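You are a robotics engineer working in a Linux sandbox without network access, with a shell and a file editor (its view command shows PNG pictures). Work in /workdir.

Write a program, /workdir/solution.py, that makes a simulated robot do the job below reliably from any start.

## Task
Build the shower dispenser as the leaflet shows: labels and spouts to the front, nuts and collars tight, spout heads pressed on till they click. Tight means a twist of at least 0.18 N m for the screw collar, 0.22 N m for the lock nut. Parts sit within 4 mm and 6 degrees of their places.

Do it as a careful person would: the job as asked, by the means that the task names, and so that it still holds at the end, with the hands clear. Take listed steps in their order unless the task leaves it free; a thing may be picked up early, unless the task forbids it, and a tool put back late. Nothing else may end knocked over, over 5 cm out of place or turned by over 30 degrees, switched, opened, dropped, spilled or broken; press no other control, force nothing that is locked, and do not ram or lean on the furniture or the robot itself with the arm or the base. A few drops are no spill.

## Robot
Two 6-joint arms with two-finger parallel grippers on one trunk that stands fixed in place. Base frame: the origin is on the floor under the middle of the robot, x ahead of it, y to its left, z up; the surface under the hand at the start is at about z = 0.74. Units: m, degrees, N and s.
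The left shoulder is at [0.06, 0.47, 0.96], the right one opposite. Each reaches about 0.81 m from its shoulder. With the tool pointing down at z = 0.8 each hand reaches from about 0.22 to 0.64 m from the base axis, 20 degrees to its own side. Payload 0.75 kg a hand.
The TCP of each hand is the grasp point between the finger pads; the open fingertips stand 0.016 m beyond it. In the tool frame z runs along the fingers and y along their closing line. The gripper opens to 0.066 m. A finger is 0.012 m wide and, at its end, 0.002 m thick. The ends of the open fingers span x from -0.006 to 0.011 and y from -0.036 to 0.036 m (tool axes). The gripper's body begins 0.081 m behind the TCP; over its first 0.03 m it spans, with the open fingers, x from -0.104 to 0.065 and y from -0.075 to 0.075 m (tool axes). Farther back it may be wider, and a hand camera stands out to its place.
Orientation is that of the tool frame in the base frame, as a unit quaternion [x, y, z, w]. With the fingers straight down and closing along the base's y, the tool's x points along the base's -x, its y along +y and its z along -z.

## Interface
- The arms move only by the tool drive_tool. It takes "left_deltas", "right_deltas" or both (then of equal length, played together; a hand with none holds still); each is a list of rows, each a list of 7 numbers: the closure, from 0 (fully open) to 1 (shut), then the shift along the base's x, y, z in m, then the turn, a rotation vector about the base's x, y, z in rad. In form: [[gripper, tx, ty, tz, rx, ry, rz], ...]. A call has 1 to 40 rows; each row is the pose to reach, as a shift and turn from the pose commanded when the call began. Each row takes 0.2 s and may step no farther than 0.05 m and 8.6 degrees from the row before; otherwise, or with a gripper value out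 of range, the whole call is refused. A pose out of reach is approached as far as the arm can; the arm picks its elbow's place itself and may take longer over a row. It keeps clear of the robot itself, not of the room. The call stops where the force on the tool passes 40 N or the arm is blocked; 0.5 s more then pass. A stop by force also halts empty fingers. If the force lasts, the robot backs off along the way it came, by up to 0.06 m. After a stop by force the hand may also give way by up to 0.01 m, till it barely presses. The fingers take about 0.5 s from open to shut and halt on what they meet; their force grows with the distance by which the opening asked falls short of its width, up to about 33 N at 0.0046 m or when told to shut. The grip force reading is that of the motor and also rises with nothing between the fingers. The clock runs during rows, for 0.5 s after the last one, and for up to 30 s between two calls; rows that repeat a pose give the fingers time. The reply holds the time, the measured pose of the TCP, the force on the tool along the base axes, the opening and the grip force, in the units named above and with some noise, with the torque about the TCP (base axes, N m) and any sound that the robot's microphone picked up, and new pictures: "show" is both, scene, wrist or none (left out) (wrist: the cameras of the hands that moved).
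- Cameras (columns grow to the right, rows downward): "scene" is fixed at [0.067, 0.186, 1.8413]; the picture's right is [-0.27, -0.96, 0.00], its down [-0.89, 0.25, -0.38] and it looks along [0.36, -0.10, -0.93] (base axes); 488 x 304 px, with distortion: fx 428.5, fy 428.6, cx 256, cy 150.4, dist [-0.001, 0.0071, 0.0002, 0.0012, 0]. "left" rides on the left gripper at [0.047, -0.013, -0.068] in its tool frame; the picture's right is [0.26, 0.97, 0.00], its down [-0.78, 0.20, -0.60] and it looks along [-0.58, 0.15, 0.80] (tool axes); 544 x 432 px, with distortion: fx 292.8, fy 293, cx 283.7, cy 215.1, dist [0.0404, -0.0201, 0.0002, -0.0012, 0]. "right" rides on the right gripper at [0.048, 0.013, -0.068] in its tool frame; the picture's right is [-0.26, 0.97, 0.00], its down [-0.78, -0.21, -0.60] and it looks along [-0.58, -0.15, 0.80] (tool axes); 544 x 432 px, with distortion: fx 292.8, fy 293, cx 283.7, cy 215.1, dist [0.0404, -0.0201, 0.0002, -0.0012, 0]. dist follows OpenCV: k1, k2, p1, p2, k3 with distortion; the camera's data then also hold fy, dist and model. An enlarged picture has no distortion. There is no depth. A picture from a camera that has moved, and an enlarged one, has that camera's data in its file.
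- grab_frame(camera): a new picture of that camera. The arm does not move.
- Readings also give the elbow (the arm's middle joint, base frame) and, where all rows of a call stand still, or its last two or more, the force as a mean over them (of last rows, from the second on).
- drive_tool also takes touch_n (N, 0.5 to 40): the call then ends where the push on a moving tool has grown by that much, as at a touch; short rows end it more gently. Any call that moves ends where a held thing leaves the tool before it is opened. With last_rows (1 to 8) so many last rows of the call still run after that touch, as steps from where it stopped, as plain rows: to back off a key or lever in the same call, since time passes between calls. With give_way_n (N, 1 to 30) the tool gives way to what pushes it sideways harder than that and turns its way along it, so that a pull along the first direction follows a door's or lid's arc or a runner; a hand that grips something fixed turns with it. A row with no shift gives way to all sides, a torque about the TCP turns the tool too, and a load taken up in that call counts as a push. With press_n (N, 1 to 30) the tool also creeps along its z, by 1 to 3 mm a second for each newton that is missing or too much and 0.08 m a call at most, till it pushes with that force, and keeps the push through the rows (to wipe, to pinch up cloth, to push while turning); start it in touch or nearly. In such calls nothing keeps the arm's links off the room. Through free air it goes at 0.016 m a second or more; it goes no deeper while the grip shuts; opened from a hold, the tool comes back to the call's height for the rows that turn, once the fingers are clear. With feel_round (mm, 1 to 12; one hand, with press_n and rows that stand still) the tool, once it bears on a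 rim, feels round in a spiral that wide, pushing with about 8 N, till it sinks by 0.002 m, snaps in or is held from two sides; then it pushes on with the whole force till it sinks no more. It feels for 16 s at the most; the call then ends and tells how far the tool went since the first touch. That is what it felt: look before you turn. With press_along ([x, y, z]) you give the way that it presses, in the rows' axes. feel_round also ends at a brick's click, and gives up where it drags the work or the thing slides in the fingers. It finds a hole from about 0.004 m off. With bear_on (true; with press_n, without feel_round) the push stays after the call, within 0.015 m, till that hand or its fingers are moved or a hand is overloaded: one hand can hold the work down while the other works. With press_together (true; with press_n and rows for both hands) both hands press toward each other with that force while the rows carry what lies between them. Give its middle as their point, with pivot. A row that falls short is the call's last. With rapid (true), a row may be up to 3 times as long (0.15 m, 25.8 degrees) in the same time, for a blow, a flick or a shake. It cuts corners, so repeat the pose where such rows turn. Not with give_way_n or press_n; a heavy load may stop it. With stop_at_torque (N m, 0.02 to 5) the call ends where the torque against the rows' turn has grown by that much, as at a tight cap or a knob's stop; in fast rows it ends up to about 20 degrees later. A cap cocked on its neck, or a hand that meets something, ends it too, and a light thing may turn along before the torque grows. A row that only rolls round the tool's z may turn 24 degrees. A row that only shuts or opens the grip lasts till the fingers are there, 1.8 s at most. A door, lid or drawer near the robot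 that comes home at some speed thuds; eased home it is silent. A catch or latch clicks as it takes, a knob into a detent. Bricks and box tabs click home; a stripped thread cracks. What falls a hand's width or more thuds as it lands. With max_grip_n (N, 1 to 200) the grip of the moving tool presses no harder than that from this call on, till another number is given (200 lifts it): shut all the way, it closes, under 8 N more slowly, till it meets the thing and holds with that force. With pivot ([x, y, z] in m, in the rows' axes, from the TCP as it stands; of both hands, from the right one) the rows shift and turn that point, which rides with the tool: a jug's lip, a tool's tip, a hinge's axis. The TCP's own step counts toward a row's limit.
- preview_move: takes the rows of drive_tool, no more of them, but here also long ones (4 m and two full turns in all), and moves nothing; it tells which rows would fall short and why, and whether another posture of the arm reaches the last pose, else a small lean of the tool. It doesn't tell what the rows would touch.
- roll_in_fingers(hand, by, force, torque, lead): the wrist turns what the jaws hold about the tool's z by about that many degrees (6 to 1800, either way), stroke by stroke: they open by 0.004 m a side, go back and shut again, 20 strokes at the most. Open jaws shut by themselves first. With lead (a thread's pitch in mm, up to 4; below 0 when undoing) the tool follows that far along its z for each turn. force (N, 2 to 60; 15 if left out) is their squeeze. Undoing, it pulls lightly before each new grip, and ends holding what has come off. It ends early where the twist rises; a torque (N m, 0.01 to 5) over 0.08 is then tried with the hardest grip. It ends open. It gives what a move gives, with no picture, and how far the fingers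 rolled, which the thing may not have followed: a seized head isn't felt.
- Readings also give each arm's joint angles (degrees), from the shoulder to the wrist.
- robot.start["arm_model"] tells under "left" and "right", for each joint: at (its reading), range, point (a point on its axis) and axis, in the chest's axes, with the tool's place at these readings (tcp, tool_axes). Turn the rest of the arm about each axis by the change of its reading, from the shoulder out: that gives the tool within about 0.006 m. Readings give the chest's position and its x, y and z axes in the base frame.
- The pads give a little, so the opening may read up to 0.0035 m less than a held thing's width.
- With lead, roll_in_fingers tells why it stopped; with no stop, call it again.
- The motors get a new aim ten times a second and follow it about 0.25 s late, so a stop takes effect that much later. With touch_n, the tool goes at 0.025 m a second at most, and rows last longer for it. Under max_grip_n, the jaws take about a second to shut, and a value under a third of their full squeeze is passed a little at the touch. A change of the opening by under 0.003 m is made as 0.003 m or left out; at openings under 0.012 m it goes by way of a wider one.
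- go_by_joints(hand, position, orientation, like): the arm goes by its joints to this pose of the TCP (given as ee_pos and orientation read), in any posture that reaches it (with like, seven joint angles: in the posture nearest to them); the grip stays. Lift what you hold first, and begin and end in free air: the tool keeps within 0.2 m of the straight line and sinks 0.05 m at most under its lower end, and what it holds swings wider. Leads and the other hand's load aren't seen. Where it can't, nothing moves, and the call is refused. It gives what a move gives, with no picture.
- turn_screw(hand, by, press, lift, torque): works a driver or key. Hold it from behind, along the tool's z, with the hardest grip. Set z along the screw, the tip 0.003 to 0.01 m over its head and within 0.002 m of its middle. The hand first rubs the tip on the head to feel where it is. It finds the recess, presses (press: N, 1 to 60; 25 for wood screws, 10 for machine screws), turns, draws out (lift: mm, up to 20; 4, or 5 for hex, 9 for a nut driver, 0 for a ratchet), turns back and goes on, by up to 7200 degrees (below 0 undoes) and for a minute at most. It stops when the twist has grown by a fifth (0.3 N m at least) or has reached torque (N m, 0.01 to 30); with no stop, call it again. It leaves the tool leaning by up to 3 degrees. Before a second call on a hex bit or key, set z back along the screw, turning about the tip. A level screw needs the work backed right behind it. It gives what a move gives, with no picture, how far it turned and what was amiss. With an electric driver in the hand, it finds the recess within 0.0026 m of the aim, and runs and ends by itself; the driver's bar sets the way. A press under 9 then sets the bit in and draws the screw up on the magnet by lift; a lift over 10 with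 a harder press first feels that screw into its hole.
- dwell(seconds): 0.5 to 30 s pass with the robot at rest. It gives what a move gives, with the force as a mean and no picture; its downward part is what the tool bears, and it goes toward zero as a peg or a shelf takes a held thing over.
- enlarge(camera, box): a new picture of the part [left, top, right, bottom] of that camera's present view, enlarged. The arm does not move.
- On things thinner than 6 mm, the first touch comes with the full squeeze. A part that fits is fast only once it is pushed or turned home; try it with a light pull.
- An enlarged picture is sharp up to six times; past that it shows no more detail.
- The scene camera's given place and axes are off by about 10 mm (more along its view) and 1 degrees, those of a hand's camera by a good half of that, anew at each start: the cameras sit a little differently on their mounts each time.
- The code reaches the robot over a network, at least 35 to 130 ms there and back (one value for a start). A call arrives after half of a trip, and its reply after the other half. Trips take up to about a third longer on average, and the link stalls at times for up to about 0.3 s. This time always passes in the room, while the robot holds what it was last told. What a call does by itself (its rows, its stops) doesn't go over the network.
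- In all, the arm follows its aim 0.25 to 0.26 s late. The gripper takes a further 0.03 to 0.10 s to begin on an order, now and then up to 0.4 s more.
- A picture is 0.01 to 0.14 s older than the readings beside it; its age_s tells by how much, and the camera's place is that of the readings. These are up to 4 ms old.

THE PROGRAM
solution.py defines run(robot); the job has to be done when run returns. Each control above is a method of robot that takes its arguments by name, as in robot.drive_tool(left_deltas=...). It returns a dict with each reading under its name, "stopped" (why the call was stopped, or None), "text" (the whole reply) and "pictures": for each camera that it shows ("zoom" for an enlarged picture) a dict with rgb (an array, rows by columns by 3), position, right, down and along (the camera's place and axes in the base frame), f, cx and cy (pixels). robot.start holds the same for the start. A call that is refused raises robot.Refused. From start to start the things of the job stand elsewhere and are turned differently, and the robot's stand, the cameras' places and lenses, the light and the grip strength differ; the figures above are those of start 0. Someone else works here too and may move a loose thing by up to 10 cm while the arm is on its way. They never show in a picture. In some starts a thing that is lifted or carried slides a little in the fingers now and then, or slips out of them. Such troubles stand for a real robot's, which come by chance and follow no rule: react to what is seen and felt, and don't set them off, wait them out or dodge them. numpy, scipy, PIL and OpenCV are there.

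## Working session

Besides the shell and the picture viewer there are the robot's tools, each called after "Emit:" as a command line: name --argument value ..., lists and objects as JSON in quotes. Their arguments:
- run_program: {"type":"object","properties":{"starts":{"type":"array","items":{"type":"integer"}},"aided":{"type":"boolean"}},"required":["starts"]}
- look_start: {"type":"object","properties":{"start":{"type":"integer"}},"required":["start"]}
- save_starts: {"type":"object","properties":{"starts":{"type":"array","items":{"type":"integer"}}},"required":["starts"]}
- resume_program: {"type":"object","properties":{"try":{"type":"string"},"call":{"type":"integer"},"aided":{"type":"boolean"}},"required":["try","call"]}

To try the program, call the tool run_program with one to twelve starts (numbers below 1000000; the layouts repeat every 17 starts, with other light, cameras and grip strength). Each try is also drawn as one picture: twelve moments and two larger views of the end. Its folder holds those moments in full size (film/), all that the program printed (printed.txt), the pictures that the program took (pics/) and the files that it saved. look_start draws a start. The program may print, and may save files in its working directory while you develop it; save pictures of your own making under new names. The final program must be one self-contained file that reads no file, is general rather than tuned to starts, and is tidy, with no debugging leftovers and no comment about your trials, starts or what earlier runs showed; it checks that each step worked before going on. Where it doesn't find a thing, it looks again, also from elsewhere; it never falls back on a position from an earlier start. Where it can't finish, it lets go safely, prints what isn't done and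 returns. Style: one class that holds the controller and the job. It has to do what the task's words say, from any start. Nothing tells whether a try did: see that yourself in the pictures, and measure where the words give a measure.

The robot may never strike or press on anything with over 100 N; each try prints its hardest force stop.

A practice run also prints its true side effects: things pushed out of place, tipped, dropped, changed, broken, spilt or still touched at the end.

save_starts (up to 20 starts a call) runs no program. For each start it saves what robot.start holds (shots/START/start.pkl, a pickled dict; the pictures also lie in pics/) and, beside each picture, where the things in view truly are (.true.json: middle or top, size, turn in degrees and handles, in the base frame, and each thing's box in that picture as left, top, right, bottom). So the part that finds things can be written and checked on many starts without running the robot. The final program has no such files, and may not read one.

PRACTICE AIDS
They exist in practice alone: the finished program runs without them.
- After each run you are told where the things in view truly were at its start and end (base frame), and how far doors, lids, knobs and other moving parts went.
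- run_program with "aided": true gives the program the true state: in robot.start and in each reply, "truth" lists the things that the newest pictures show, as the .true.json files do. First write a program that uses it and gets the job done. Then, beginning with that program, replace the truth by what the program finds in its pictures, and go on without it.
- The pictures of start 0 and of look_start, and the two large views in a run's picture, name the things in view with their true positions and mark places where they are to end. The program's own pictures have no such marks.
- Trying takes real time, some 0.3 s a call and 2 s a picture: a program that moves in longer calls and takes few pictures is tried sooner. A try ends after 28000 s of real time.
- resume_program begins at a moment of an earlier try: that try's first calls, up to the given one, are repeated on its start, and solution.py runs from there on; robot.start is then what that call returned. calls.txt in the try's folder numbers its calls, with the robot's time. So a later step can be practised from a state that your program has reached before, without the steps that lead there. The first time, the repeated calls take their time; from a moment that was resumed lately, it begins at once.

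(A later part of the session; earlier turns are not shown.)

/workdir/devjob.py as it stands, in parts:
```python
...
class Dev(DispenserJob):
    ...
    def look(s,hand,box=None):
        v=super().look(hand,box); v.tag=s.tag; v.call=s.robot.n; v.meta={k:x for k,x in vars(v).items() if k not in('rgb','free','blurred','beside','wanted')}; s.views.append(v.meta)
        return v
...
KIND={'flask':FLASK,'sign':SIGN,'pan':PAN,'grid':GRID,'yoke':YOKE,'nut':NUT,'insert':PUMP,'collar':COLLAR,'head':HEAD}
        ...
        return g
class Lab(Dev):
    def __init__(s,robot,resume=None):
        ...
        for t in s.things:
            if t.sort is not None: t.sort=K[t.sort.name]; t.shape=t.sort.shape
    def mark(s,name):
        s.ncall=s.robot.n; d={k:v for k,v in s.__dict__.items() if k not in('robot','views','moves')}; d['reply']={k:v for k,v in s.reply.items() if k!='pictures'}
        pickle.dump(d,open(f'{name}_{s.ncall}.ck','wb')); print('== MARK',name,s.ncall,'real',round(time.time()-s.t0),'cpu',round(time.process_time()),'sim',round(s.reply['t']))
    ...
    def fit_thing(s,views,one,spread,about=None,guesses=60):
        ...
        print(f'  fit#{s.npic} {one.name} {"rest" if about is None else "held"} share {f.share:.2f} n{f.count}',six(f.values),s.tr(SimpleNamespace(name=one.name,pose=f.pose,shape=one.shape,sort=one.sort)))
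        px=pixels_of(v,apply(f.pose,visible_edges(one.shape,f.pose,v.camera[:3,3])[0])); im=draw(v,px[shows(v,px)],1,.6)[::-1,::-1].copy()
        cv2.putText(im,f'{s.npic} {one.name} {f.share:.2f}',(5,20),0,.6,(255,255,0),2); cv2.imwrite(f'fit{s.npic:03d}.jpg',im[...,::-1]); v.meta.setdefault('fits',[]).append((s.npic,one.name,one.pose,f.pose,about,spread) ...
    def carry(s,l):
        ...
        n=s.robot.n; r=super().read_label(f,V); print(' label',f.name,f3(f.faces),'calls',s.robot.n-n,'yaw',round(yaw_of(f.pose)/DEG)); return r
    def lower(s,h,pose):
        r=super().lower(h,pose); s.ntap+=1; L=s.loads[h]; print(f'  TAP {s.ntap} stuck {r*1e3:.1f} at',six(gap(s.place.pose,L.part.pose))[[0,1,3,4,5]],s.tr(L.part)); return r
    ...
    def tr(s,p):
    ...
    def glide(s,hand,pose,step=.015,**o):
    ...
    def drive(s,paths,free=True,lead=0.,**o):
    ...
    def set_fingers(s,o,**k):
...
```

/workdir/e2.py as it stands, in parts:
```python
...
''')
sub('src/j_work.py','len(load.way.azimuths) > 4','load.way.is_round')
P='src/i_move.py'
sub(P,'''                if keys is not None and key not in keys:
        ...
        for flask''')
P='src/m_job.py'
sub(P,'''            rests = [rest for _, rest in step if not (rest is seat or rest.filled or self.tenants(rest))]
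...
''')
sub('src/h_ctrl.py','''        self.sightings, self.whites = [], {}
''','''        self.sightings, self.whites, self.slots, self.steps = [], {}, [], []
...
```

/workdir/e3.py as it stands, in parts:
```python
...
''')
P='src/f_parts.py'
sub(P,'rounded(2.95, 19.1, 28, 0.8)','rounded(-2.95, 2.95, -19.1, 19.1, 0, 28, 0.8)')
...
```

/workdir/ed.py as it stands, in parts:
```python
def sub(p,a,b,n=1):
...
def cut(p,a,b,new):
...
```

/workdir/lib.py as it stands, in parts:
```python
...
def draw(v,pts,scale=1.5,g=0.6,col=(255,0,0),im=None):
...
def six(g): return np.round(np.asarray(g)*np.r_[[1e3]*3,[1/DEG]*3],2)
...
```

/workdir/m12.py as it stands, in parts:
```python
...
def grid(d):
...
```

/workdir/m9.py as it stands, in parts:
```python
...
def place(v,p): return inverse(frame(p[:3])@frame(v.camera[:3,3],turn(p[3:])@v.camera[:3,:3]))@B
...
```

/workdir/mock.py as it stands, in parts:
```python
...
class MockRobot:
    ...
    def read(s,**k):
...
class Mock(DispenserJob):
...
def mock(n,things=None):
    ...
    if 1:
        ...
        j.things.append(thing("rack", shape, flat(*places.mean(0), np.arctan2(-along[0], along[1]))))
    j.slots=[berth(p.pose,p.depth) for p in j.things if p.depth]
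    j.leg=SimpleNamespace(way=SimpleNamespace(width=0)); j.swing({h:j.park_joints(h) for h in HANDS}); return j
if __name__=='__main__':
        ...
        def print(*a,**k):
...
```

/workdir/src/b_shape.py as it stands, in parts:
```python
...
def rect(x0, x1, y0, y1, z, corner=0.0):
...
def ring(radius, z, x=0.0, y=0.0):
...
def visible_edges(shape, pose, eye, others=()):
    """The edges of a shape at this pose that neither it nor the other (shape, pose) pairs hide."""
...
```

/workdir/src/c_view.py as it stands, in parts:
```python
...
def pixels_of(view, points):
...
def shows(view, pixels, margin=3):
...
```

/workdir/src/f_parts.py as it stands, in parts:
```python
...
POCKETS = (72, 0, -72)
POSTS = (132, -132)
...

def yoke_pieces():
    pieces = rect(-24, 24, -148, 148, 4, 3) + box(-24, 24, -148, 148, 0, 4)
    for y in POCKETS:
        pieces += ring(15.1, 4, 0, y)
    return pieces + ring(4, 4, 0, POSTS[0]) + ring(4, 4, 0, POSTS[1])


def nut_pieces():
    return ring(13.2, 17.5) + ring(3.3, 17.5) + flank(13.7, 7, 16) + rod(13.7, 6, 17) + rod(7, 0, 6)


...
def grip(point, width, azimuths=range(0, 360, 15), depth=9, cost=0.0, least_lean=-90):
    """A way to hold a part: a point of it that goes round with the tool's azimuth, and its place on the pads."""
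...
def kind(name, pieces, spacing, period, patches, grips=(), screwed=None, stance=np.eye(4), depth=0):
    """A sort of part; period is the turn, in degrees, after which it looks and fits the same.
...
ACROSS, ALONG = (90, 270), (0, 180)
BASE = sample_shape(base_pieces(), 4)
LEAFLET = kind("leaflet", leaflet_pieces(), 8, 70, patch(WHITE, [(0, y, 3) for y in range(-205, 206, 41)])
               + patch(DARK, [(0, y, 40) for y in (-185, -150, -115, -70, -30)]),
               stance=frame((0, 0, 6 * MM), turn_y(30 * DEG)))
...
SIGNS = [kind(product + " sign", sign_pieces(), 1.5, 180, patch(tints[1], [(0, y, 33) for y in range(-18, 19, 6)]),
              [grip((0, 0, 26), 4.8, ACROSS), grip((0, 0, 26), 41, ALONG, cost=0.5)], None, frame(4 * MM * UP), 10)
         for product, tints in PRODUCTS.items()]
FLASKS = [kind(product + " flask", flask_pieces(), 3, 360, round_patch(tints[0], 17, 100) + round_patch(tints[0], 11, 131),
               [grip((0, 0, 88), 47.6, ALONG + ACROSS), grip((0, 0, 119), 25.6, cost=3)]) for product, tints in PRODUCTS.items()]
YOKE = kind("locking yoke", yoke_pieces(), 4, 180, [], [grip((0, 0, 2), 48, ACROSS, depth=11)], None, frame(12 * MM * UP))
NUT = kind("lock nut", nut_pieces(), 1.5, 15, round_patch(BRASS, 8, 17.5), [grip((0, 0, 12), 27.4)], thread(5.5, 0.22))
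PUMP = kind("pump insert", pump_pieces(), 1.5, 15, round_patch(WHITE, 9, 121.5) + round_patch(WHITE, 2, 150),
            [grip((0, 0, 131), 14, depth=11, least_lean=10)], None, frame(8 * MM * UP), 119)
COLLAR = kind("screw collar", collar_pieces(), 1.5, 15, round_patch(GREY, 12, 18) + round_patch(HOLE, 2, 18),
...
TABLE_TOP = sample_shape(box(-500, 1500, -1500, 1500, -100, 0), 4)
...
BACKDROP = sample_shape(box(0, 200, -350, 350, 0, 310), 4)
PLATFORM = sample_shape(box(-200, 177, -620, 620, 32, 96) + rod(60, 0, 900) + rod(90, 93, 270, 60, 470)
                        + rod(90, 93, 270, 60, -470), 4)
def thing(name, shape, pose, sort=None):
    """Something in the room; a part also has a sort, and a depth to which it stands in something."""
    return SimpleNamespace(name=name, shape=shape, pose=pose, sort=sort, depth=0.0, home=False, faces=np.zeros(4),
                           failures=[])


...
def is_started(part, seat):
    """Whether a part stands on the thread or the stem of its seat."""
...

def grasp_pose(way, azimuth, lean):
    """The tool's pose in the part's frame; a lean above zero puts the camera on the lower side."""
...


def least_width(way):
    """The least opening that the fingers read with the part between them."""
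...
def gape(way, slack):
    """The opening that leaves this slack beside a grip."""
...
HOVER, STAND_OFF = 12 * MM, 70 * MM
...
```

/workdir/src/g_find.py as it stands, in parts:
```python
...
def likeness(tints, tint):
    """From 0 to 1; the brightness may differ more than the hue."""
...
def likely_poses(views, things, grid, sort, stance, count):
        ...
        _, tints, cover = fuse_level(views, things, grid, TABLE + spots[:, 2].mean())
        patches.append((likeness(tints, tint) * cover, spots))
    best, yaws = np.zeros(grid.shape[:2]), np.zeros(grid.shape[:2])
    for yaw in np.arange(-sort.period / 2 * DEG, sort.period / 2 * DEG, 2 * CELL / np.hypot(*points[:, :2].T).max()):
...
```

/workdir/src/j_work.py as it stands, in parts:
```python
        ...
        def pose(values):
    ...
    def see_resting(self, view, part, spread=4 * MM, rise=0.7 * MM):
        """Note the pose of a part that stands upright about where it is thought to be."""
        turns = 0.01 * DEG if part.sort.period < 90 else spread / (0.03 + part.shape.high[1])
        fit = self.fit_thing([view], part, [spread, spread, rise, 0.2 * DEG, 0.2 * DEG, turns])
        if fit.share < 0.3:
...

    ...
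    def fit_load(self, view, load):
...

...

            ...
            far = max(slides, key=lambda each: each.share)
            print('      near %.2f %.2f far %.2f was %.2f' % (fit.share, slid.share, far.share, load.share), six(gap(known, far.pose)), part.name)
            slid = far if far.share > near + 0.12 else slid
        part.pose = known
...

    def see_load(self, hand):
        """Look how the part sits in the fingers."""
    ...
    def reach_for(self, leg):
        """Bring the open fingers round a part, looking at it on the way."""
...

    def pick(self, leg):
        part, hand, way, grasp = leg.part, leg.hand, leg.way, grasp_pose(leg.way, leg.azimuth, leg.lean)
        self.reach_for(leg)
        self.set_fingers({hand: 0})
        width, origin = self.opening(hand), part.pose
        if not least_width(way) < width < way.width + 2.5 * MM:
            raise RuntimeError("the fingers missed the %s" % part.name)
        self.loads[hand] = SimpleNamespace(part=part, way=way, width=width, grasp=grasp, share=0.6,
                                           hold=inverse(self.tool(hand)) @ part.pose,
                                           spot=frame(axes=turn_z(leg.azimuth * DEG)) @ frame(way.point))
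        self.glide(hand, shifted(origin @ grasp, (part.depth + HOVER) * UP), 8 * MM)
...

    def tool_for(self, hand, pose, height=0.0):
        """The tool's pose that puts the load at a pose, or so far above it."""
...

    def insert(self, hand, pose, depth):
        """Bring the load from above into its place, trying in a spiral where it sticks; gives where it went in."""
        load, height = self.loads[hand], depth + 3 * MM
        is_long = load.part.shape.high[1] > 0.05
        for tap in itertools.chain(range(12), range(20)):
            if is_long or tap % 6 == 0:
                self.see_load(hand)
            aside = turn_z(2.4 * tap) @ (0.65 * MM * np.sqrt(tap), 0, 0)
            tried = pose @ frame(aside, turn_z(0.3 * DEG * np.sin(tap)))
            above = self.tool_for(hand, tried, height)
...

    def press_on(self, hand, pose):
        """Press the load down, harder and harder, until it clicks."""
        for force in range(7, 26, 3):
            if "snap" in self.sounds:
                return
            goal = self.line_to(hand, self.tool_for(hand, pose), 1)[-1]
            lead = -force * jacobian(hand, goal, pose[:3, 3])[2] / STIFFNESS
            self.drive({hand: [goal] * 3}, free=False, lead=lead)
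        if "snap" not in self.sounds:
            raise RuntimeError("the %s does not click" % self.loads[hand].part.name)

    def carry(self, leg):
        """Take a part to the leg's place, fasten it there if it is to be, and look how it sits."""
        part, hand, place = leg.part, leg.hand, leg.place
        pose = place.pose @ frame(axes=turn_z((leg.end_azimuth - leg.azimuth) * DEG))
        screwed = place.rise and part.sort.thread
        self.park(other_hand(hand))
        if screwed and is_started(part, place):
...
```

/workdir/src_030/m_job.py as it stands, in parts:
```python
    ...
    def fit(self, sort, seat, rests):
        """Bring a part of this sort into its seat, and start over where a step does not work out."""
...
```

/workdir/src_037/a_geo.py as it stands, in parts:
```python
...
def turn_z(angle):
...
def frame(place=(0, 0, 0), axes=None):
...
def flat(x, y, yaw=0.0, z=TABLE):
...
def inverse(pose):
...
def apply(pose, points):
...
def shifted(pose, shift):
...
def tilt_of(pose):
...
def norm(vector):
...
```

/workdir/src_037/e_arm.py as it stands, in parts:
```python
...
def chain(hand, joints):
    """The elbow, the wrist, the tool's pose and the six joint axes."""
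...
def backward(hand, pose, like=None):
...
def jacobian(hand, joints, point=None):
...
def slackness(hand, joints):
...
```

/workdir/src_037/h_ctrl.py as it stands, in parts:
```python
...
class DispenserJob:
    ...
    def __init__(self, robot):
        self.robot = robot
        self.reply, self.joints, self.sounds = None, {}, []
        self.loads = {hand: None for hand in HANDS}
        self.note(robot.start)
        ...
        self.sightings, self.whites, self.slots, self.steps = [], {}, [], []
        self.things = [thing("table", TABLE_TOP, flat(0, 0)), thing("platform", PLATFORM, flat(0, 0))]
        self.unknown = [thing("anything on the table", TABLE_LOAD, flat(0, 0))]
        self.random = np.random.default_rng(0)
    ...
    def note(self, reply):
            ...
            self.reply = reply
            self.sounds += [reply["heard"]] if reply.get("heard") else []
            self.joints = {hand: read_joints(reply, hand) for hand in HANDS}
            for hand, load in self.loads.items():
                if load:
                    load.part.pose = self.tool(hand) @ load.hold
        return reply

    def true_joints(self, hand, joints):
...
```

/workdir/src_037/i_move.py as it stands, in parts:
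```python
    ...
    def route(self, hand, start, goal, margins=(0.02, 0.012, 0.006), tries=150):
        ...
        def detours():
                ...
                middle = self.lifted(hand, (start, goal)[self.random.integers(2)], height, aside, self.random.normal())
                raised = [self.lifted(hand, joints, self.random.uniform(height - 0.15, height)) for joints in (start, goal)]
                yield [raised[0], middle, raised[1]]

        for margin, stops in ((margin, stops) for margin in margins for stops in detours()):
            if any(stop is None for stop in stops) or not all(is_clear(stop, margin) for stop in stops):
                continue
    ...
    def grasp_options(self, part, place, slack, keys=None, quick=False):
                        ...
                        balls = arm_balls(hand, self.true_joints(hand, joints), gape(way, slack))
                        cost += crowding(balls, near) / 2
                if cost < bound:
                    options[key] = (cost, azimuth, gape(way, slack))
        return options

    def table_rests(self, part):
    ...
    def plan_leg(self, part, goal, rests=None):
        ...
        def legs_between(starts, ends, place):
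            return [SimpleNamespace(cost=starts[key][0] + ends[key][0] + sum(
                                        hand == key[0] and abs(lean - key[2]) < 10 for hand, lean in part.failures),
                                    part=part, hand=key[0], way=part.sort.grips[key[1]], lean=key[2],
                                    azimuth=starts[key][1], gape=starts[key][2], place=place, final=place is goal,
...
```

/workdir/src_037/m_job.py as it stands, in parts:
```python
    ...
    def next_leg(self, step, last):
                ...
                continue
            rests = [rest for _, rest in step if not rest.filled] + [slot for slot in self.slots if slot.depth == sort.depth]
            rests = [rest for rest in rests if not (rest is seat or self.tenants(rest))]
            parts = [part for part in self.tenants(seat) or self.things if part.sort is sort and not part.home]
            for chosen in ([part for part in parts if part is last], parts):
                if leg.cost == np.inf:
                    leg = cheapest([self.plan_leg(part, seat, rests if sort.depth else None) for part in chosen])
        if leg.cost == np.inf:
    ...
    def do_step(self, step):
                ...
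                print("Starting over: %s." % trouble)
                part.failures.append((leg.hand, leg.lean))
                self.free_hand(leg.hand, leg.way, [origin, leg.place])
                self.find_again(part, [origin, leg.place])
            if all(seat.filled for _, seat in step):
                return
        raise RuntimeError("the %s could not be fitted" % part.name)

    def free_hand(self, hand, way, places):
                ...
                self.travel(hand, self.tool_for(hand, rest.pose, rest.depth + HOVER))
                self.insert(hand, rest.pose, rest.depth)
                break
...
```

Emit:
run_program --starts '[13]'

```text
start 13: the program ran to its end; ended at 139 s after 1439 calls; force stops 0; side effects: none; picture: runs/039_start13/film.png
truly, at the start (base frame, m): shampoo flask middle [0.514, 0.184, 0.805], turned 14.0 degrees; shampoo sign middle [0.379, 0.261, 0.761], turned -88.0 degrees; pump insert middle [0.475, -0.204, 0.824], turned -69.0 degrees; conditioner flask middle [0.243, 0.523, 0.805], turned 30.0 degrees; conditioner sign middle [0.375, 0.401, 0.761], turned -88.0 degrees; pump insert middle [0.496, -0.26, 0.824], turned -69.0 degrees; body wash flask middle [0.481, 0.339, 0.805], turned -132.0 degrees; body wash sign middle [0.377, 0.331, 0.761], turned -88.0 degrees; pump insert middle [0.517, -0.316, 0.824], turned -69.0 degrees; locking yoke middle [0.221, -0.02, 0.754], turned -85.0 degrees; drip pan middle [0.316, 0.354, 0.749], turned -88.0 degrees; drip grid middle [0.234, 0.291, 0.754], turned -96.0 degrees; screw collar middle [0.387, -0.207, 0.749], turned -104.0 degrees; spout head middle [0.304, -0.185, 0.751], turned -126.0 degrees; screw collar middle [0.38, -0.283,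 0.749], turned -75.0 degrees; spout head middle [0.29, -0.279, 0.751], turned -67.0 degrees
truly, at the end (base frame, m): shampoo flask middle [0.514, 0.184, 0.805], turned 14.0 degrees; shampoo sign middle [0.379, 0.261, 0.761], turned -88.0 degrees; pump insert middle [0.475, -0.204, 0.824], turned -69.0 degrees; conditioner flask middle [0.243, 0.523, 0.805], turned 30.0 degrees; conditioner sign middle [0.375, 0.401, 0.761], turned -88.0 degrees; pump insert middle [0.496, -0.26, 0.824], turned -69.0 degrees; body wash flask middle [0.481, 0.339, 0.805], turned -132.0 degrees; body wash sign middle [0.377, 0.331, 0.761], turned -88.0 degrees; pump insert middle [0.517, -0.316, 0.824], turned -69.0 degrees; locking yoke middle [0.221, -0.02, 0.754], turned -85.0 degrees; drip pan middle [0.316, 0.354, 0.749], turned -88.0 degrees; drip grid middle [0.234, 0.291, 0.754], turned -96.0 degrees; screw collar middle [0.387, -0.207, 0.749], turned -104.0 degrees; spout head middle [0.304, -0.185, 0.751], turned -126.0 degrees; screw collar middle [0.38, -0.283, 0.749], turned -75.0 degrees; spout head middle [0.29, -0.279, 0.751], turned -67.0 degrees
```

```bash
cd /workdir; cat > t64.py <<'EOF'
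exec(open('/workdir/devjob.py').read())
O=pickle.load(open('runs/039_start13/pv.pkl','rb')); print(len(O), sum('body' in o[7] for o in O)); PL=thing('p',PLATFORM,flat(0,0))
rows=[]
for h,az,lean,y,z,c,x,why,w in O:
    if 'body' not in why: continue
    P=frame((x,y,z),tool_axes(az*DEG,lean*DEG,az*DEG)); q=backward(h,P); B=arm_balls(h,q,.066*(1-c)); cl=clearances(B,[PL],.1); i=cl.argmin()
    rows.append((az%360,lean,z,c,x,cl[i]*1e3,*apply(inverse(P),B[i,:3])*1e3,y))
R=np.array(sorted(rows))
print(np.percentile(R[:,5],[0,5,25,50,75,95,100]).round(1))
for r in R[::2]: print('az %4.0f lean %4.0f z %.3f c %.1f x %.3f clear %5.1f at %4.0f %4.0f %4.0f y %.2f'%tuple(r))
EOF
python t64.py
```

```text
176 176
[-17.3 -12.   -6.4  -4.1   0.6  12.5  15.1]
az    0 lean  -36 z 0.776 c 0.0 x 0.189 clear  -3.0 at    9   35    9 y 0.19
az    0 lean  -10 z 0.761 c 0.0 x 0.194 clear  -6.9 at   18   48  -42 y 0.16
az    0 lean    0 z 0.778 c 0.5 x 0.203 clear  -5.3 at   18   31  -42 y 0.29
az    0 lean    0 z 0.780 c 0.5 x 0.203 clear  -5.3 at   18   32  -42 y -0.25
az    0 lean    0 z 0.789 c 0.5 x 0.201 clear  -6.8 at   18   32  -42 y -0.34
az    0 lean    0 z 0.799 c 0.5 x 0.194 clear -11.5 at   17   30  -35 y 0.17
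az    0 lean    2 z 0.756 c 0.0 x 0.243 clear  -6.4 at   51  -12  -83 y 0.21
az    0 lean   26 z 0.790 c 0.5 x 0.269 clear  -6.2 at   51  -12  -83 y 0.09
az    0 lean   39 z 0.791 c 0.0 x 0.277 clear  -9.8 at   51  -12  -83 y 0.07
az    0 lean   48 z 0.767 c 0.5 x 0.310 clear  -6.4 at   -0    0 -145 y 0.17
az    0 lean   52 z 0.789 c 0.0 x 0.280 clear -11.8 at   51  -12  -83 y -0.06
az   13 lean   45 z 0.767 c 0.0 x 0.293 clear  -8.6 at    0   -0 -145 y 0.21
az   16 lean    0 z 0.756 c 0.5 x 0.238 clear  -8.5 at   51   12  -83 y -0.15
az   20 lean   14 z 0.762 c 0.5 x 0.249 clear -15.8 at   51   12  -83 y 0.10
az   25 lean    0 z 0.796 c 0.5 x 0.219 clear  -0.4 at   18   31  -42 y 0.21
az   34 lean  -19 z 0.790 c 0.0 x 0.215 clear  -5.2 at   18   48  -42 y -0.20
az   38 lean    0 z 0.795 c 0.5 x 0.228 clear   4.4 at   18   31  -42 y 0.29
az   42 lean  -25 z 0.795 c 0.5 x 0.215 clear   5.3 at   18   32  -42 y 0.17
az   55 lean    0 z 0.791 c 0.0 x 0.238 clear  -1.3 at   18   48  -42 y -0.15
az   64 lean    0 z 0.756 c 0.5 x 0.249 clear  -5.0 at   16   72  -76 y 0.32
az   70 lean    0 z 0.757 c 0.0 x 0.250 clear  -4.9 at   16   72  -76 y 0.05
az   77 lean   14 z 0.794 c 0.5 x 0.241 clear  14.5 at   18   31  -42 y -0.13
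az   78 lean    0 z 0.796 c 0.5 x 0.235 clear  10.9 at   18   31  -42 y -0.20
az   78 lean    8 z 0.765 c 0.0 x 0.252 clear  -2.8 at   16   72  -76 y 0.04
az   80 lean    0 z 0.783 c 0.5 x 0.238 clear  13.1 at   10   34  -62 y 0.34
az   90 lean  -24 z 0.759 c 0.5 x 0.250 clear  -4.8 at  -10   65  -83 y -0.12
az   90 lean  -17 z 0.787 c 0.5 x 0.235 clear  11.0 at  -10   33  -62 y -0.30
az   90 lean   -2 z 0.784 c 0.5 x 0.234 clear  10.4 at  -10   33  -62 y 0.25
az   90 lean   -1 z 0.793 c 0.0 x 0.234 clear  -4.1 at   18   48  -42 y 0.08
az   90 lean    0 z 0.758 c 0.0 x 0.250 clear  -3.8 at  -16   72  -76 y 0.29
az   90 lean    0 z 0.764 c 0.0 x 0.247 clear  -1.2 at  -16   72  -76 y 0.19
az   90 lean    0 z 0.769 c 0.0 x 0.235 clear  -6.6 at  -10   50  -62 y 0.10
az   90 lean    0 z 0.772 c 0.0 x 0.235 clear  -6.6 at  -10   50  -62 y -0.12
az   90 lean    0 z 0.774 c 0.0 x 0.235 clear  -6.6 at  -10   50  -62 y -0.30
az   90 lean    0 z 0.784 c 0.0 x 0.234 clear  -4.1 at   18   48  -42 y -0.11
az   90 lean   10 z 0.775 c 0.5 x 0.235 clear   5.7 at   10   64  -83 y -0.07
az   90 lean   19 z 0.788 c 0.0 x 0.235 clear  -3.9 at   10   50  -62 y 0.29
az   99 lean    0 z 0.775 c 0.0 x 0.238 clear  -4.6 at  -10   50  -62 y -0.19
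az  119 lean   -6 z 0.765 c 0.0 x 0.253 clear  -2.0 at  -16   72  -76 y -0.24
az  127 lean   35 z 0.792 c 0.0 x 0.219 clear  -0.1 at  -17   48  -48 y -0.06
az  145 lean    5 z 0.779 c 0.5 x 0.228 clear   9.1 at  -17   32  -48 y -0.04
az  154 lean    1 z 0.795 c 0.0 x 0.221 clear  -1.8 at  -17   48  -48 y 0.16
az  168 lean  -11 z 0.761 c 0.0 x 0.298 clear  -9.9 at  -92    0 -114 y -0.25
az  168 lean  -10 z 0.763 c 0.0 x 0.295 clear  -7.8 at  -92    0 -114 y -0.14
az  177 lean  -31 z 0.783 c 0.0 x 0.333 clear -12.9 at  -92    0 -114 y 0.22
az  180 lean  -33 z 0.767 c 0.0 x 0.335 clear -13.8 at  -92    0 -114 y 0.06
az  180 lean  -24 z 0.756 c 0.0 x 0.327 clear -12.5 at  -92   -0 -114 y 0.13
az  180 lean  -19 z 0.799 c 0.0 x 0.215 clear  -6.2 at  -17   48  -48 y 0.05
az  180 lean   -6 z 0.772 c 0.0 x 0.207 clear  -4.9 at  -17   48  -48 y 0.05
az  180 lean    0 z 0.756 c 0.5 x 0.203 clear  -4.3 at  -17   32  -48 y 0.11
az  180 lean    0 z 0.765 c 0.5 x 0.203 clear  -4.3 at  -17   31  -48 y -0.10
az  180 lean    0 z 0.771 c 0.0 x 0.203 clear  -4.3 at  -17   48  -48 y 0.04
az  180 lean    0 z 0.776 c 0.5 x 0.203 clear  -4.3 at  -17   32  -48 y 0.34
az  180 lean    0 z 0.798 c 0.0 x 0.198 clear  -4.2 at  -14   46  -38 y -0.10
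az  180 lean    5 z 0.758 c 0.0 x 0.198 clear  -4.5 at  -17  -48  -48 y -0.32
az  180 lean   42 z 0.761 c 0.5 x 0.179 clear  -2.1 at   -6   23   -8 y 0.26
az  188 lean    0 z 0.757 c 0.5 x 0.210 clear  -0.9 at  -17  -31  -48 y 0.02
az  193 lean    0 z 0.795 c 0.5 x 0.212 clear   0.1 at  -17  -32  -48 y -0.15
az  203 lean    0 z 0.782 c 0.5 x 0.223 clear   5.6 at  -17  -31  -48 y -0.05
az  212 lean   -9 z 0.764 c 0.0 x 0.240 clear  -6.7 at  -92    0 -114 y -0.12
az  216 lean  -38 z 0.770 c 0.5 x 0.317 clear  -6.6 at  -92    0 -114 y -0.00
az  220 lean    0 z 0.789 c 0.5 x 0.232 clear   9.1 at  -17  -31  -48 y 0.12
az  234 lean    8 z 0.772 c 0.0 x 0.235 clear   0.4 at  -17  -48  -48 y 0.22
az  248 lean   -1 z 0.762 c 0.5 x 0.252 clear  -2.7 at  -16  -72  -76 y 0.19
az  256 lean    0 z 0.761 c 0.5 x 0.252 clear  -3.5 at  -16  -72  -76 y -0.28
az  263 lean    0 z 0.798 c 0.5 x 0.234 clear  12.9 at  -17  -32  -48 y 0.04
az  267 lean    0 z 0.770 c 0.0 x 0.237 clear  -5.7 at  -10  -50  -62 y -0.17
az  270 lean  -19 z 0.788 c 0.0 x 0.235 clear  -4.1 at  -10  -50  -62 y 0.35
az  270 lean   -8 z 0.773 c 0.5 x 0.235 clear   5.1 at  -10  -65  -83 y -0.30
az  270 lean    0 z 0.765 c 0.0 x 0.249 clear  -0.2 at   11  -72  -76 y -0.09
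az  270 lean    0 z 0.768 c 0.5 x 0.235 clear   2.0 at  -10  -65  -83 y -0.06
az  270 lean    0 z 0.771 c 0.5 x 0.235 clear   4.8 at  -10  -65  -83 y 0.14
az  270 lean    0 z 0.783 c 0.5 x 0.235 clear  11.3 at  -10  -34  -62 y 0.14
az  270 lean    0 z 0.785 c 0.0 x 0.235 clear  -2.6 at   18  -48  -42 y 0.32
az  270 lean    0 z 0.788 c 0.5 x 0.235 clear  13.6 at  -10  -34  -62 y -0.04
az  270 lean    2 z 0.769 c 0.0 x 0.235 clear  -6.6 at  -10  -50  -62 y 0.25
az  270 lean   18 z 0.768 c 0.5 x 0.252 clear  -2.3 at   16  -72  -76 y -0.35
az  270 lean   33 z 0.787 c 0.0 x 0.235 clear  -6.6 at    6  -50  -62 y -0.27
az  270 lean   38 z 0.796 c 0.0 x 0.235 clear  -6.2 at   10  -50  -62 y 0.10
az  275 lean    0 z 0.761 c 0.0 x 0.250 clear  -4.1 at   16  -72  -76 y 0.20
az  283 lean    0 z 0.786 c 0.5 x 0.240 clear  15.1 at   18  -32  -42 y -0.20
az  289 lean  -18 z 0.779 c 0.0 x 0.235 clear  -1.3 at   18  -48  -42 y 0.11
az  294 lean    0 z 0.770 c 0.0 x 0.241 clear  -0.4 at   10  -50  -62 y -0.08
az  312 lean  -39 z 0.768 c 0.5 x 0.215 clear   3.5 at   16  -72  -76 y -0.15
az  324 lean    0 z 0.776 c 0.5 x 0.232 clear   5.6 at   51  -12  -83 y -0.13
az  338 lean   35 z 0.759 c 0.0 x 0.267 clear -15.6 at   51  -12  -83 y -0.13
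az  341 lean   38 z 0.762 c 0.0 x 0.268 clear -17.3 at   51  -12  -83 y -0.01
az  348 lean    0 z 0.797 c 0.0 x 0.209 clear  -8.5 at   18  -48  -42 y -0.19
```

```bash
cd /workdir; for f in runs/0[23]*/log.txt; do grep -H -A3 "Starting over\|SETBACK" $f | grep "Starting over\|SETBACK" | sed 's/runs.//; s/.log.txt//' | cut -c1-110; done | sort | uniq -c | tail -50
```

```text
      3 022_start0: SETBACK the pump insert is not where it was
      3 025_start0: SETBACK the pump insert is not where it was
      1 032_start100:Starting over: the fingers missed the lock nut.
      2 032_start100:Starting over: the lock nut is not where it was.
      1 032_start100:Starting over: the lock nut slipped out.
      1 032_start101:Starting over: the body wash sign does not go into its place.
      1 032_start102:Starting over: out of the right arm's reach.
      1 032_start102:Starting over: the shampoo sign does not go into its place.
      5 032_start103:Starting over: the fingers missed the drip grid.
      1 032_start103:Starting over: the right arm was stopped on its way.
      1 032_start104:Starting over: the drip pan is not where it was.
      1 032_start105:Starting over: out of the right arm's reach.
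      1 032_start105:Starting over: the conditioner flask does not go into its place.
      1 032_start105:Starting over: the shampoo flask does not go into its place.
      2 032_start107:Starting over: the body wash flask does not go into its place.
      1 037_start110:Starting over: the screw collar is not where it was.
      1 037_start110:Starting over: the spout head is not where it was.
      1 037_start112:Starting over: the fingers do not get round the locking yoke.
      1 037_start112:Starting over: the screw collar is not where it was.
      1 037_start113:Starting over: the lock nut is not where it was.
      1 037_start115:Starting over: the body wash flask does not go into its place.
```

```bash
cd /workdir; cat > e1.py <<'EOF'
from ed import *
p='src/f_parts.py'
sub(p,'box(-200, 177, -620, 620, 32, 96)','box(-200, 174, -620, 620, 33, 95)')
cut(p,'def yoke_pieces','def nut_pieces','''def yoke_pieces():
    pieces = rect(-24, 24, -148, 148, 4, 3)
    for s in (-1, 1):
        pieces += box(s * 14, s * 24, -148, 148, 0, 4) + box(-24, 24, s * 15, s * 57, 0, 4) + box(-24, 24, s * 87, s * 148, 0, 4)
    for y in POCKETS:
        pieces += ring(15.1, 4, 0, y)
    return pieces + ring(4, 4, 0, POSTS[0]) + ring(4, 4, 0, POSTS[1])


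''')
sub(p,'''YOKE = kind("locking yoke", yoke_pieces(), 4, 180, [], [grip((0, 0, 2), 48, ACROSS, depth=11)], None, frame(12 * MM * UP))
''','''YOKE = kind("locking yoke", yoke_pieces(), 4, 180, [],
            [grip((0, 0, 2), 48, ACROSS, depth=11), grip((0, 0, 3.3), 48, ACROSS, depth=14, cost=12)]
            + [grip((1, y, 2), 44, ALONG, depth=11) for y in (-36, 36)], None, frame(12 * MM * UP))
''')
sub(p,'''depth=0.0, home=False, faces=np.zeros(4),
                           failures=[])''','''depth=0.0, home=False, clicked=False,
                           faces=np.zeros(4), failures=[])''')
p='src/h_ctrl.py'
sub(p,'''        self.reply, self.joints, self.sounds = None, {}, []
''','''        self.reply, self.joints = None, {}
''')
sub(p,'''            self.sounds += [reply["heard"]] if reply.get("heard") else []
''','''            heard = reply.get("heard") or ""
''')
sub(p,'''                    load.part.pose = self.tool(hand) @ load.hold
''','''                    load.part.pose = self.tool(hand) @ load.hold
                    load.part.clicked = "snap" in heard or load.part.clicked and "pop" not in heard
''')
sub(p,'''        self.things = [thing("table", TABLE_TOP, flat(0, 0)), thing("platform", PLATFORM, flat(0, 0))]
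''','''        self.platform = thing("platform", PLATFORM, flat(0, 0))
        self.things = [thing("table", TABLE_TOP, flat(0, 0)), self.platform]
''')
p='src/i_move.py'
sub(p,'''                        cost += crowding(balls, near) / 2
''','''                        cost += crowding(balls, near) / 2
                        if pose[0, 3] < 0.34:
                            aimed = arm_balls(hand, joints - slackness(hand, joints)[0], gape(way, slack))
                            cost += crowding(aimed, [self.platform]) / 4
''')
sub(p,'''                raised = [self.lifted(hand, joints, self.random.uniform(height - 0.15, height)) for joints in (start, goal)]
                yield [raised[0], middle, raised[1]]
''','''                raised = [self.lifted(hand, joints, self.random.uniform(height - 0.15, height)) for joints in (start, goal)]
                if self.random.random() < 0.3:
                    raised[0] = self.joints_for(hand, ends[0][0] @ frame((0, 0, -self.random.uniform(0.03, 0.12))), start)
                yield [raised[0], middle, raised[1]]
''')
sub(p,'''            return [SimpleNamespace(cost=starts[key][0] + ends[key][0] + sum(
                                        hand == key[0] and abs(lean - key[2]) < 10 for hand, lean in part.failures),
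                                    part=part, hand=key[0]''','''            return [SimpleNamespace(cost=starts[key][0] + ends[key][0] + sum(likeness_of(key, old) for old in part.failures),
                                    key=key, part=part, hand=key[0]''')
sub('src/f_parts.py','''def grasp_pose(''','''def likeness_of(key, other):
    """How alike two grasps are, each given as hand, grip, lean and azimuth."""
    return (key[1] == other[1]) * (1 + 2 * (key[0] == other[0] and abs(key[2] - other[2]) < 15))


def grasp_pose(''')
p='src/g_find.py'
sub(p,'''        patches.append((likeness(tints, tint) * cover, spots))
''','''        shade = [min(0, np.median(np.r_[row[seen], 0])) for row, seen in zip(tints.mean(2), cover > 0.5)]
        shade = np.where(grid[:, 0, 0] < 0.26, shade, 0)[:, None, None]
        patches.append((np.maximum(likeness(tints, tint), likeness(tints - shade, tint)) * cover, spots))
''')
p='src/j_work.py'
sub(p,'''            print('      near %.2f %.2f far %.2f was %.2f' % (fit.share, slid.share, far.share, load.share), six(gap(known, far.pose)), part.name)
''','')
cut(p,'    def pick(self, leg):','    def tool_for','''    def grasp(self, leg):
        part, hand, way = leg.part, leg.hand, leg.way
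        self.reach_for(leg)
        self.set_fingers({hand: 0})
        if not least_width(way) < self.opening(hand) < way.width + 2.5 * MM:
            raise RuntimeError("the fingers missed the %s" % part.name)
        self.loads[hand] = SimpleNamespace(part=part, way=way, width=self.opening(hand), share=0.6,
                                           grasp=grasp_pose(way, leg.azimuth, leg.lean),
                                           hold=inverse(self.tool(hand)) @ part.pose,
                                           spot=frame(axes=turn_z(leg.azimuth * DEG)) @ frame(way.point))

    def pick(self, leg):
        self.grasp(leg)
        self.glide(leg.hand, shifted(self.tool(leg.hand), (leg.part.depth + HOVER) * UP), 8 * MM)
        self.see_load(leg.hand)

''')
sub(p,'''        is_long = load.part.shape.high[1] > 0.05
        for tap in itertools.chain(range(12), range(20)):
            if is_long or tap % 6 == 0:
                self.see_load(hand)
''','''        for tap in itertools.chain(range(12), range(20)):
            self.see_load(hand)
            if tilt_of(load.grasp @ load.hold) > patience:
                break
''')
sub(p,'def insert(self, hand, pose, depth):','def insert(self, hand, pose, depth, patience=18 * DEG):')
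cut(p,'    def press_on(','    def carry(','''    def press_on(self, hand, pose):
        """Press the load down, harder and harder, until it clicks; then turn it to the pose."""
        part = self.loads[hand].part
        for force in range(7, 26, 3):
            if not part.clicked:
                goal = self.line_to(hand, self.tool_for(hand, pose), 1)[-1]
                lead = -force * jacobian(hand, goal, pose[:3, 3])[2] / STIFFNESS
                self.drive({hand: [goal] * 3}, free=False, lead=lead)
        if not part.clicked:
            raise RuntimeError("the %s does not click" % part.name)
        for _ in range(4):
            self.glide(hand, self.tool_for(hand, pose), 4 * MM, free=False)
            self.see_load(hand)
            if abs(gap(pose, part.pose)[5]) < 1 * DEG:
                break

''')
sub(p,'''            self.reach_for(leg)
        else:
            self.pick(leg)
            self.travel(hand, self.tool_for(hand, pose, place.depth + HOVER))
            self.sounds.clear()
''','''            self.reach_for(leg)
        elif place.rise and is_started(part, place):
            self.grasp(leg)
            self.see_load(hand)
        else:
            self.pick(leg)
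            self.travel(hand, self.tool_for(hand, pose, place.depth + HOVER))
''')
sub(p,'''        turns = 0.01 * DEG if part.sort.period < 90 else spread / (0.03 + part.shape.high[1])
''','''        turns = 0.01 * DEG if part.sort.period < 90 else spread / (0.01 + part.shape.high[1])
''')
p='src/m_job.py'
sub(p,'''            rests = [rest for _, rest in step if not rest.filled] + [slot for slot in self.slots if slot.depth == sort.depth]
            rests = [rest for rest in rests if not (rest is seat or self.tenants(rest))]
''','''            rests = [rest for _, rest in step if not rest.filled] + [slot for slot in self.slots if slot.depth == sort.depth]
            rests = [rest for rest in rests if not (rest is seat or self.tenants(rest))] if sort.depth else None
            if sort is YOKE:
                rests = [self.seat(0, y, 137, 0) for y in (-36, 36)]
''')
sub(p,'self.plan_leg(part, seat, rests if sort.depth else None)','self.plan_leg(part, seat, rests)')
sub(p,'''                part.failures.append((leg.hand, leg.lean))
                self.free_hand(leg.hand, leg.way, [origin, leg.place])
                self.find_again(part, [origin, leg.place])
''','''                self.free_hand(leg.hand, leg.way, [origin, leg.place])
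                self.find_again(part, [origin, leg.place])
                if any(norm((part.pose - place.pose)[:2, 3]) < 0.015 for place in (origin, leg.place)):
                    part.failures.append(leg.key)
''')
sub(p,'self.insert(hand, rest.pose, rest.depth)','self.insert(hand, rest.pose, rest.depth, 45 * DEG)')
sub('devjob.py','''            if t.sort is not None: t.sort=K[t.sort.name]; t.shape=t.sort.shape
    def mark''','''            if t.sort is not None: t.sort=K[t.sort.name]; t.shape=t.sort.shape
        upgrade(s)
    def mark''')
sub('devjob.py','class Lab(Dev):','''def upgrade(s):
    for t in s.things:
        t.shape={'base':BASE,'table':TABLE_TOP,'platform':PLATFORM}.get(t.name,t.shape); t.clicked=getattr(t,'clicked',False); t.failures=[f for f in getattr(t,'failures',[]) if len(f)==4]
        if t.name=='platform': s.platform=t
class Lab(Dev):''')
sub('t33.py','    j.leg=SimpleNamespace(way','    upgrade(j); j.leg=SimpleNamespace(way')
sub('mock.py','    j.slots=[berth','    upgrade(j); j.slots=[berth')
sub('devjob.py',"    def lower(s,h,pose):","""    def see_load(s,h):
        s.quiet=True; V=len(s.views); L=s.loads[h]; H=L.hold; super().see_load(h); s.quiet=False; v=s.lastview; s.npic+=1; p=L.part
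        print(f'  fit#{s.npic} {p.name} held share {L.share:.2f}',six(gap(H@L.spot,L.hold@L.spot)),'tilt %.1f'%(tilt_of(p.pose)/DEG),s.tr(p)); v.meta.setdefault('fits',[]).append((s.npic,p.name,s.tool(h)@H,p.pose,s.tool(h)@H@L.spot,[0]*5+[L.way.is_round]))
    def lower(s,h,pose):""")
sub('devjob.py',"s.views.append(v.meta)","s.views.append(v.meta); s.lastview=v")
sub('devjob.py',"k not in('robot','views','moves')","k not in('robot','views','moves','lastview')")
sub('devjob.py',"""        px=pixels_of(v,apply(f.pose,visible_edges(one.shape,f.pose,v.camera[:3,3])[0])); im=draw(v,px[shows(v,px)],1,.6)[::-1,::-1].copy()
        cv2.putText(im,f'{s.npic} {one.name} {f.share:.2f}',(5,20),0,.6,(255,255,0),2); cv2.imwrite(f'fit{s.npic:03d}.jpg',im[...,::-1]); v.meta""","        s.lastview.meta")
EOF
python e1.py; cat > t65.py <<'EOF'
exec(open('/workdir/t40.py').read().split("if __name__=='__main__':\n  for")[0])
j=from_ck('runs/037_start115/c08_662.ck',0); K={k.name:k for k in list(KIND.values())+SIGNS+FLASKS+[LEAFLET]}
for t in j.things:
    if t.name.endswith('flask'): t.pose=[s for st in j.leaflet_steps() for kk,s in st if kk is t.sort][0].pose; t.home=True
t0=time.time(); j.do_step(j.leaflet_steps()[4]); print(time.time()-t0)
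EOF
python t65.py; cat runs/037_start115/calls.txt | tail -3; grep MARK runs/037_start115/log.txt | tail -3
```

```text
yoke l g44 lean5 az180>180 c6.9 | yoke l g48 lean-10 az90>90 c0.9 | 6.115407943725586
683 981.2 s grab_frame
684 987.8 s drive_tool
685 987.8 s grab_frame
== MARK c06 463 real 1197 cpu 85 sim 681
== MARK c07 638 real 1494 cpu 91 sim 894
== MARK c08 662 real 1550 cpu 95 sim 938
```

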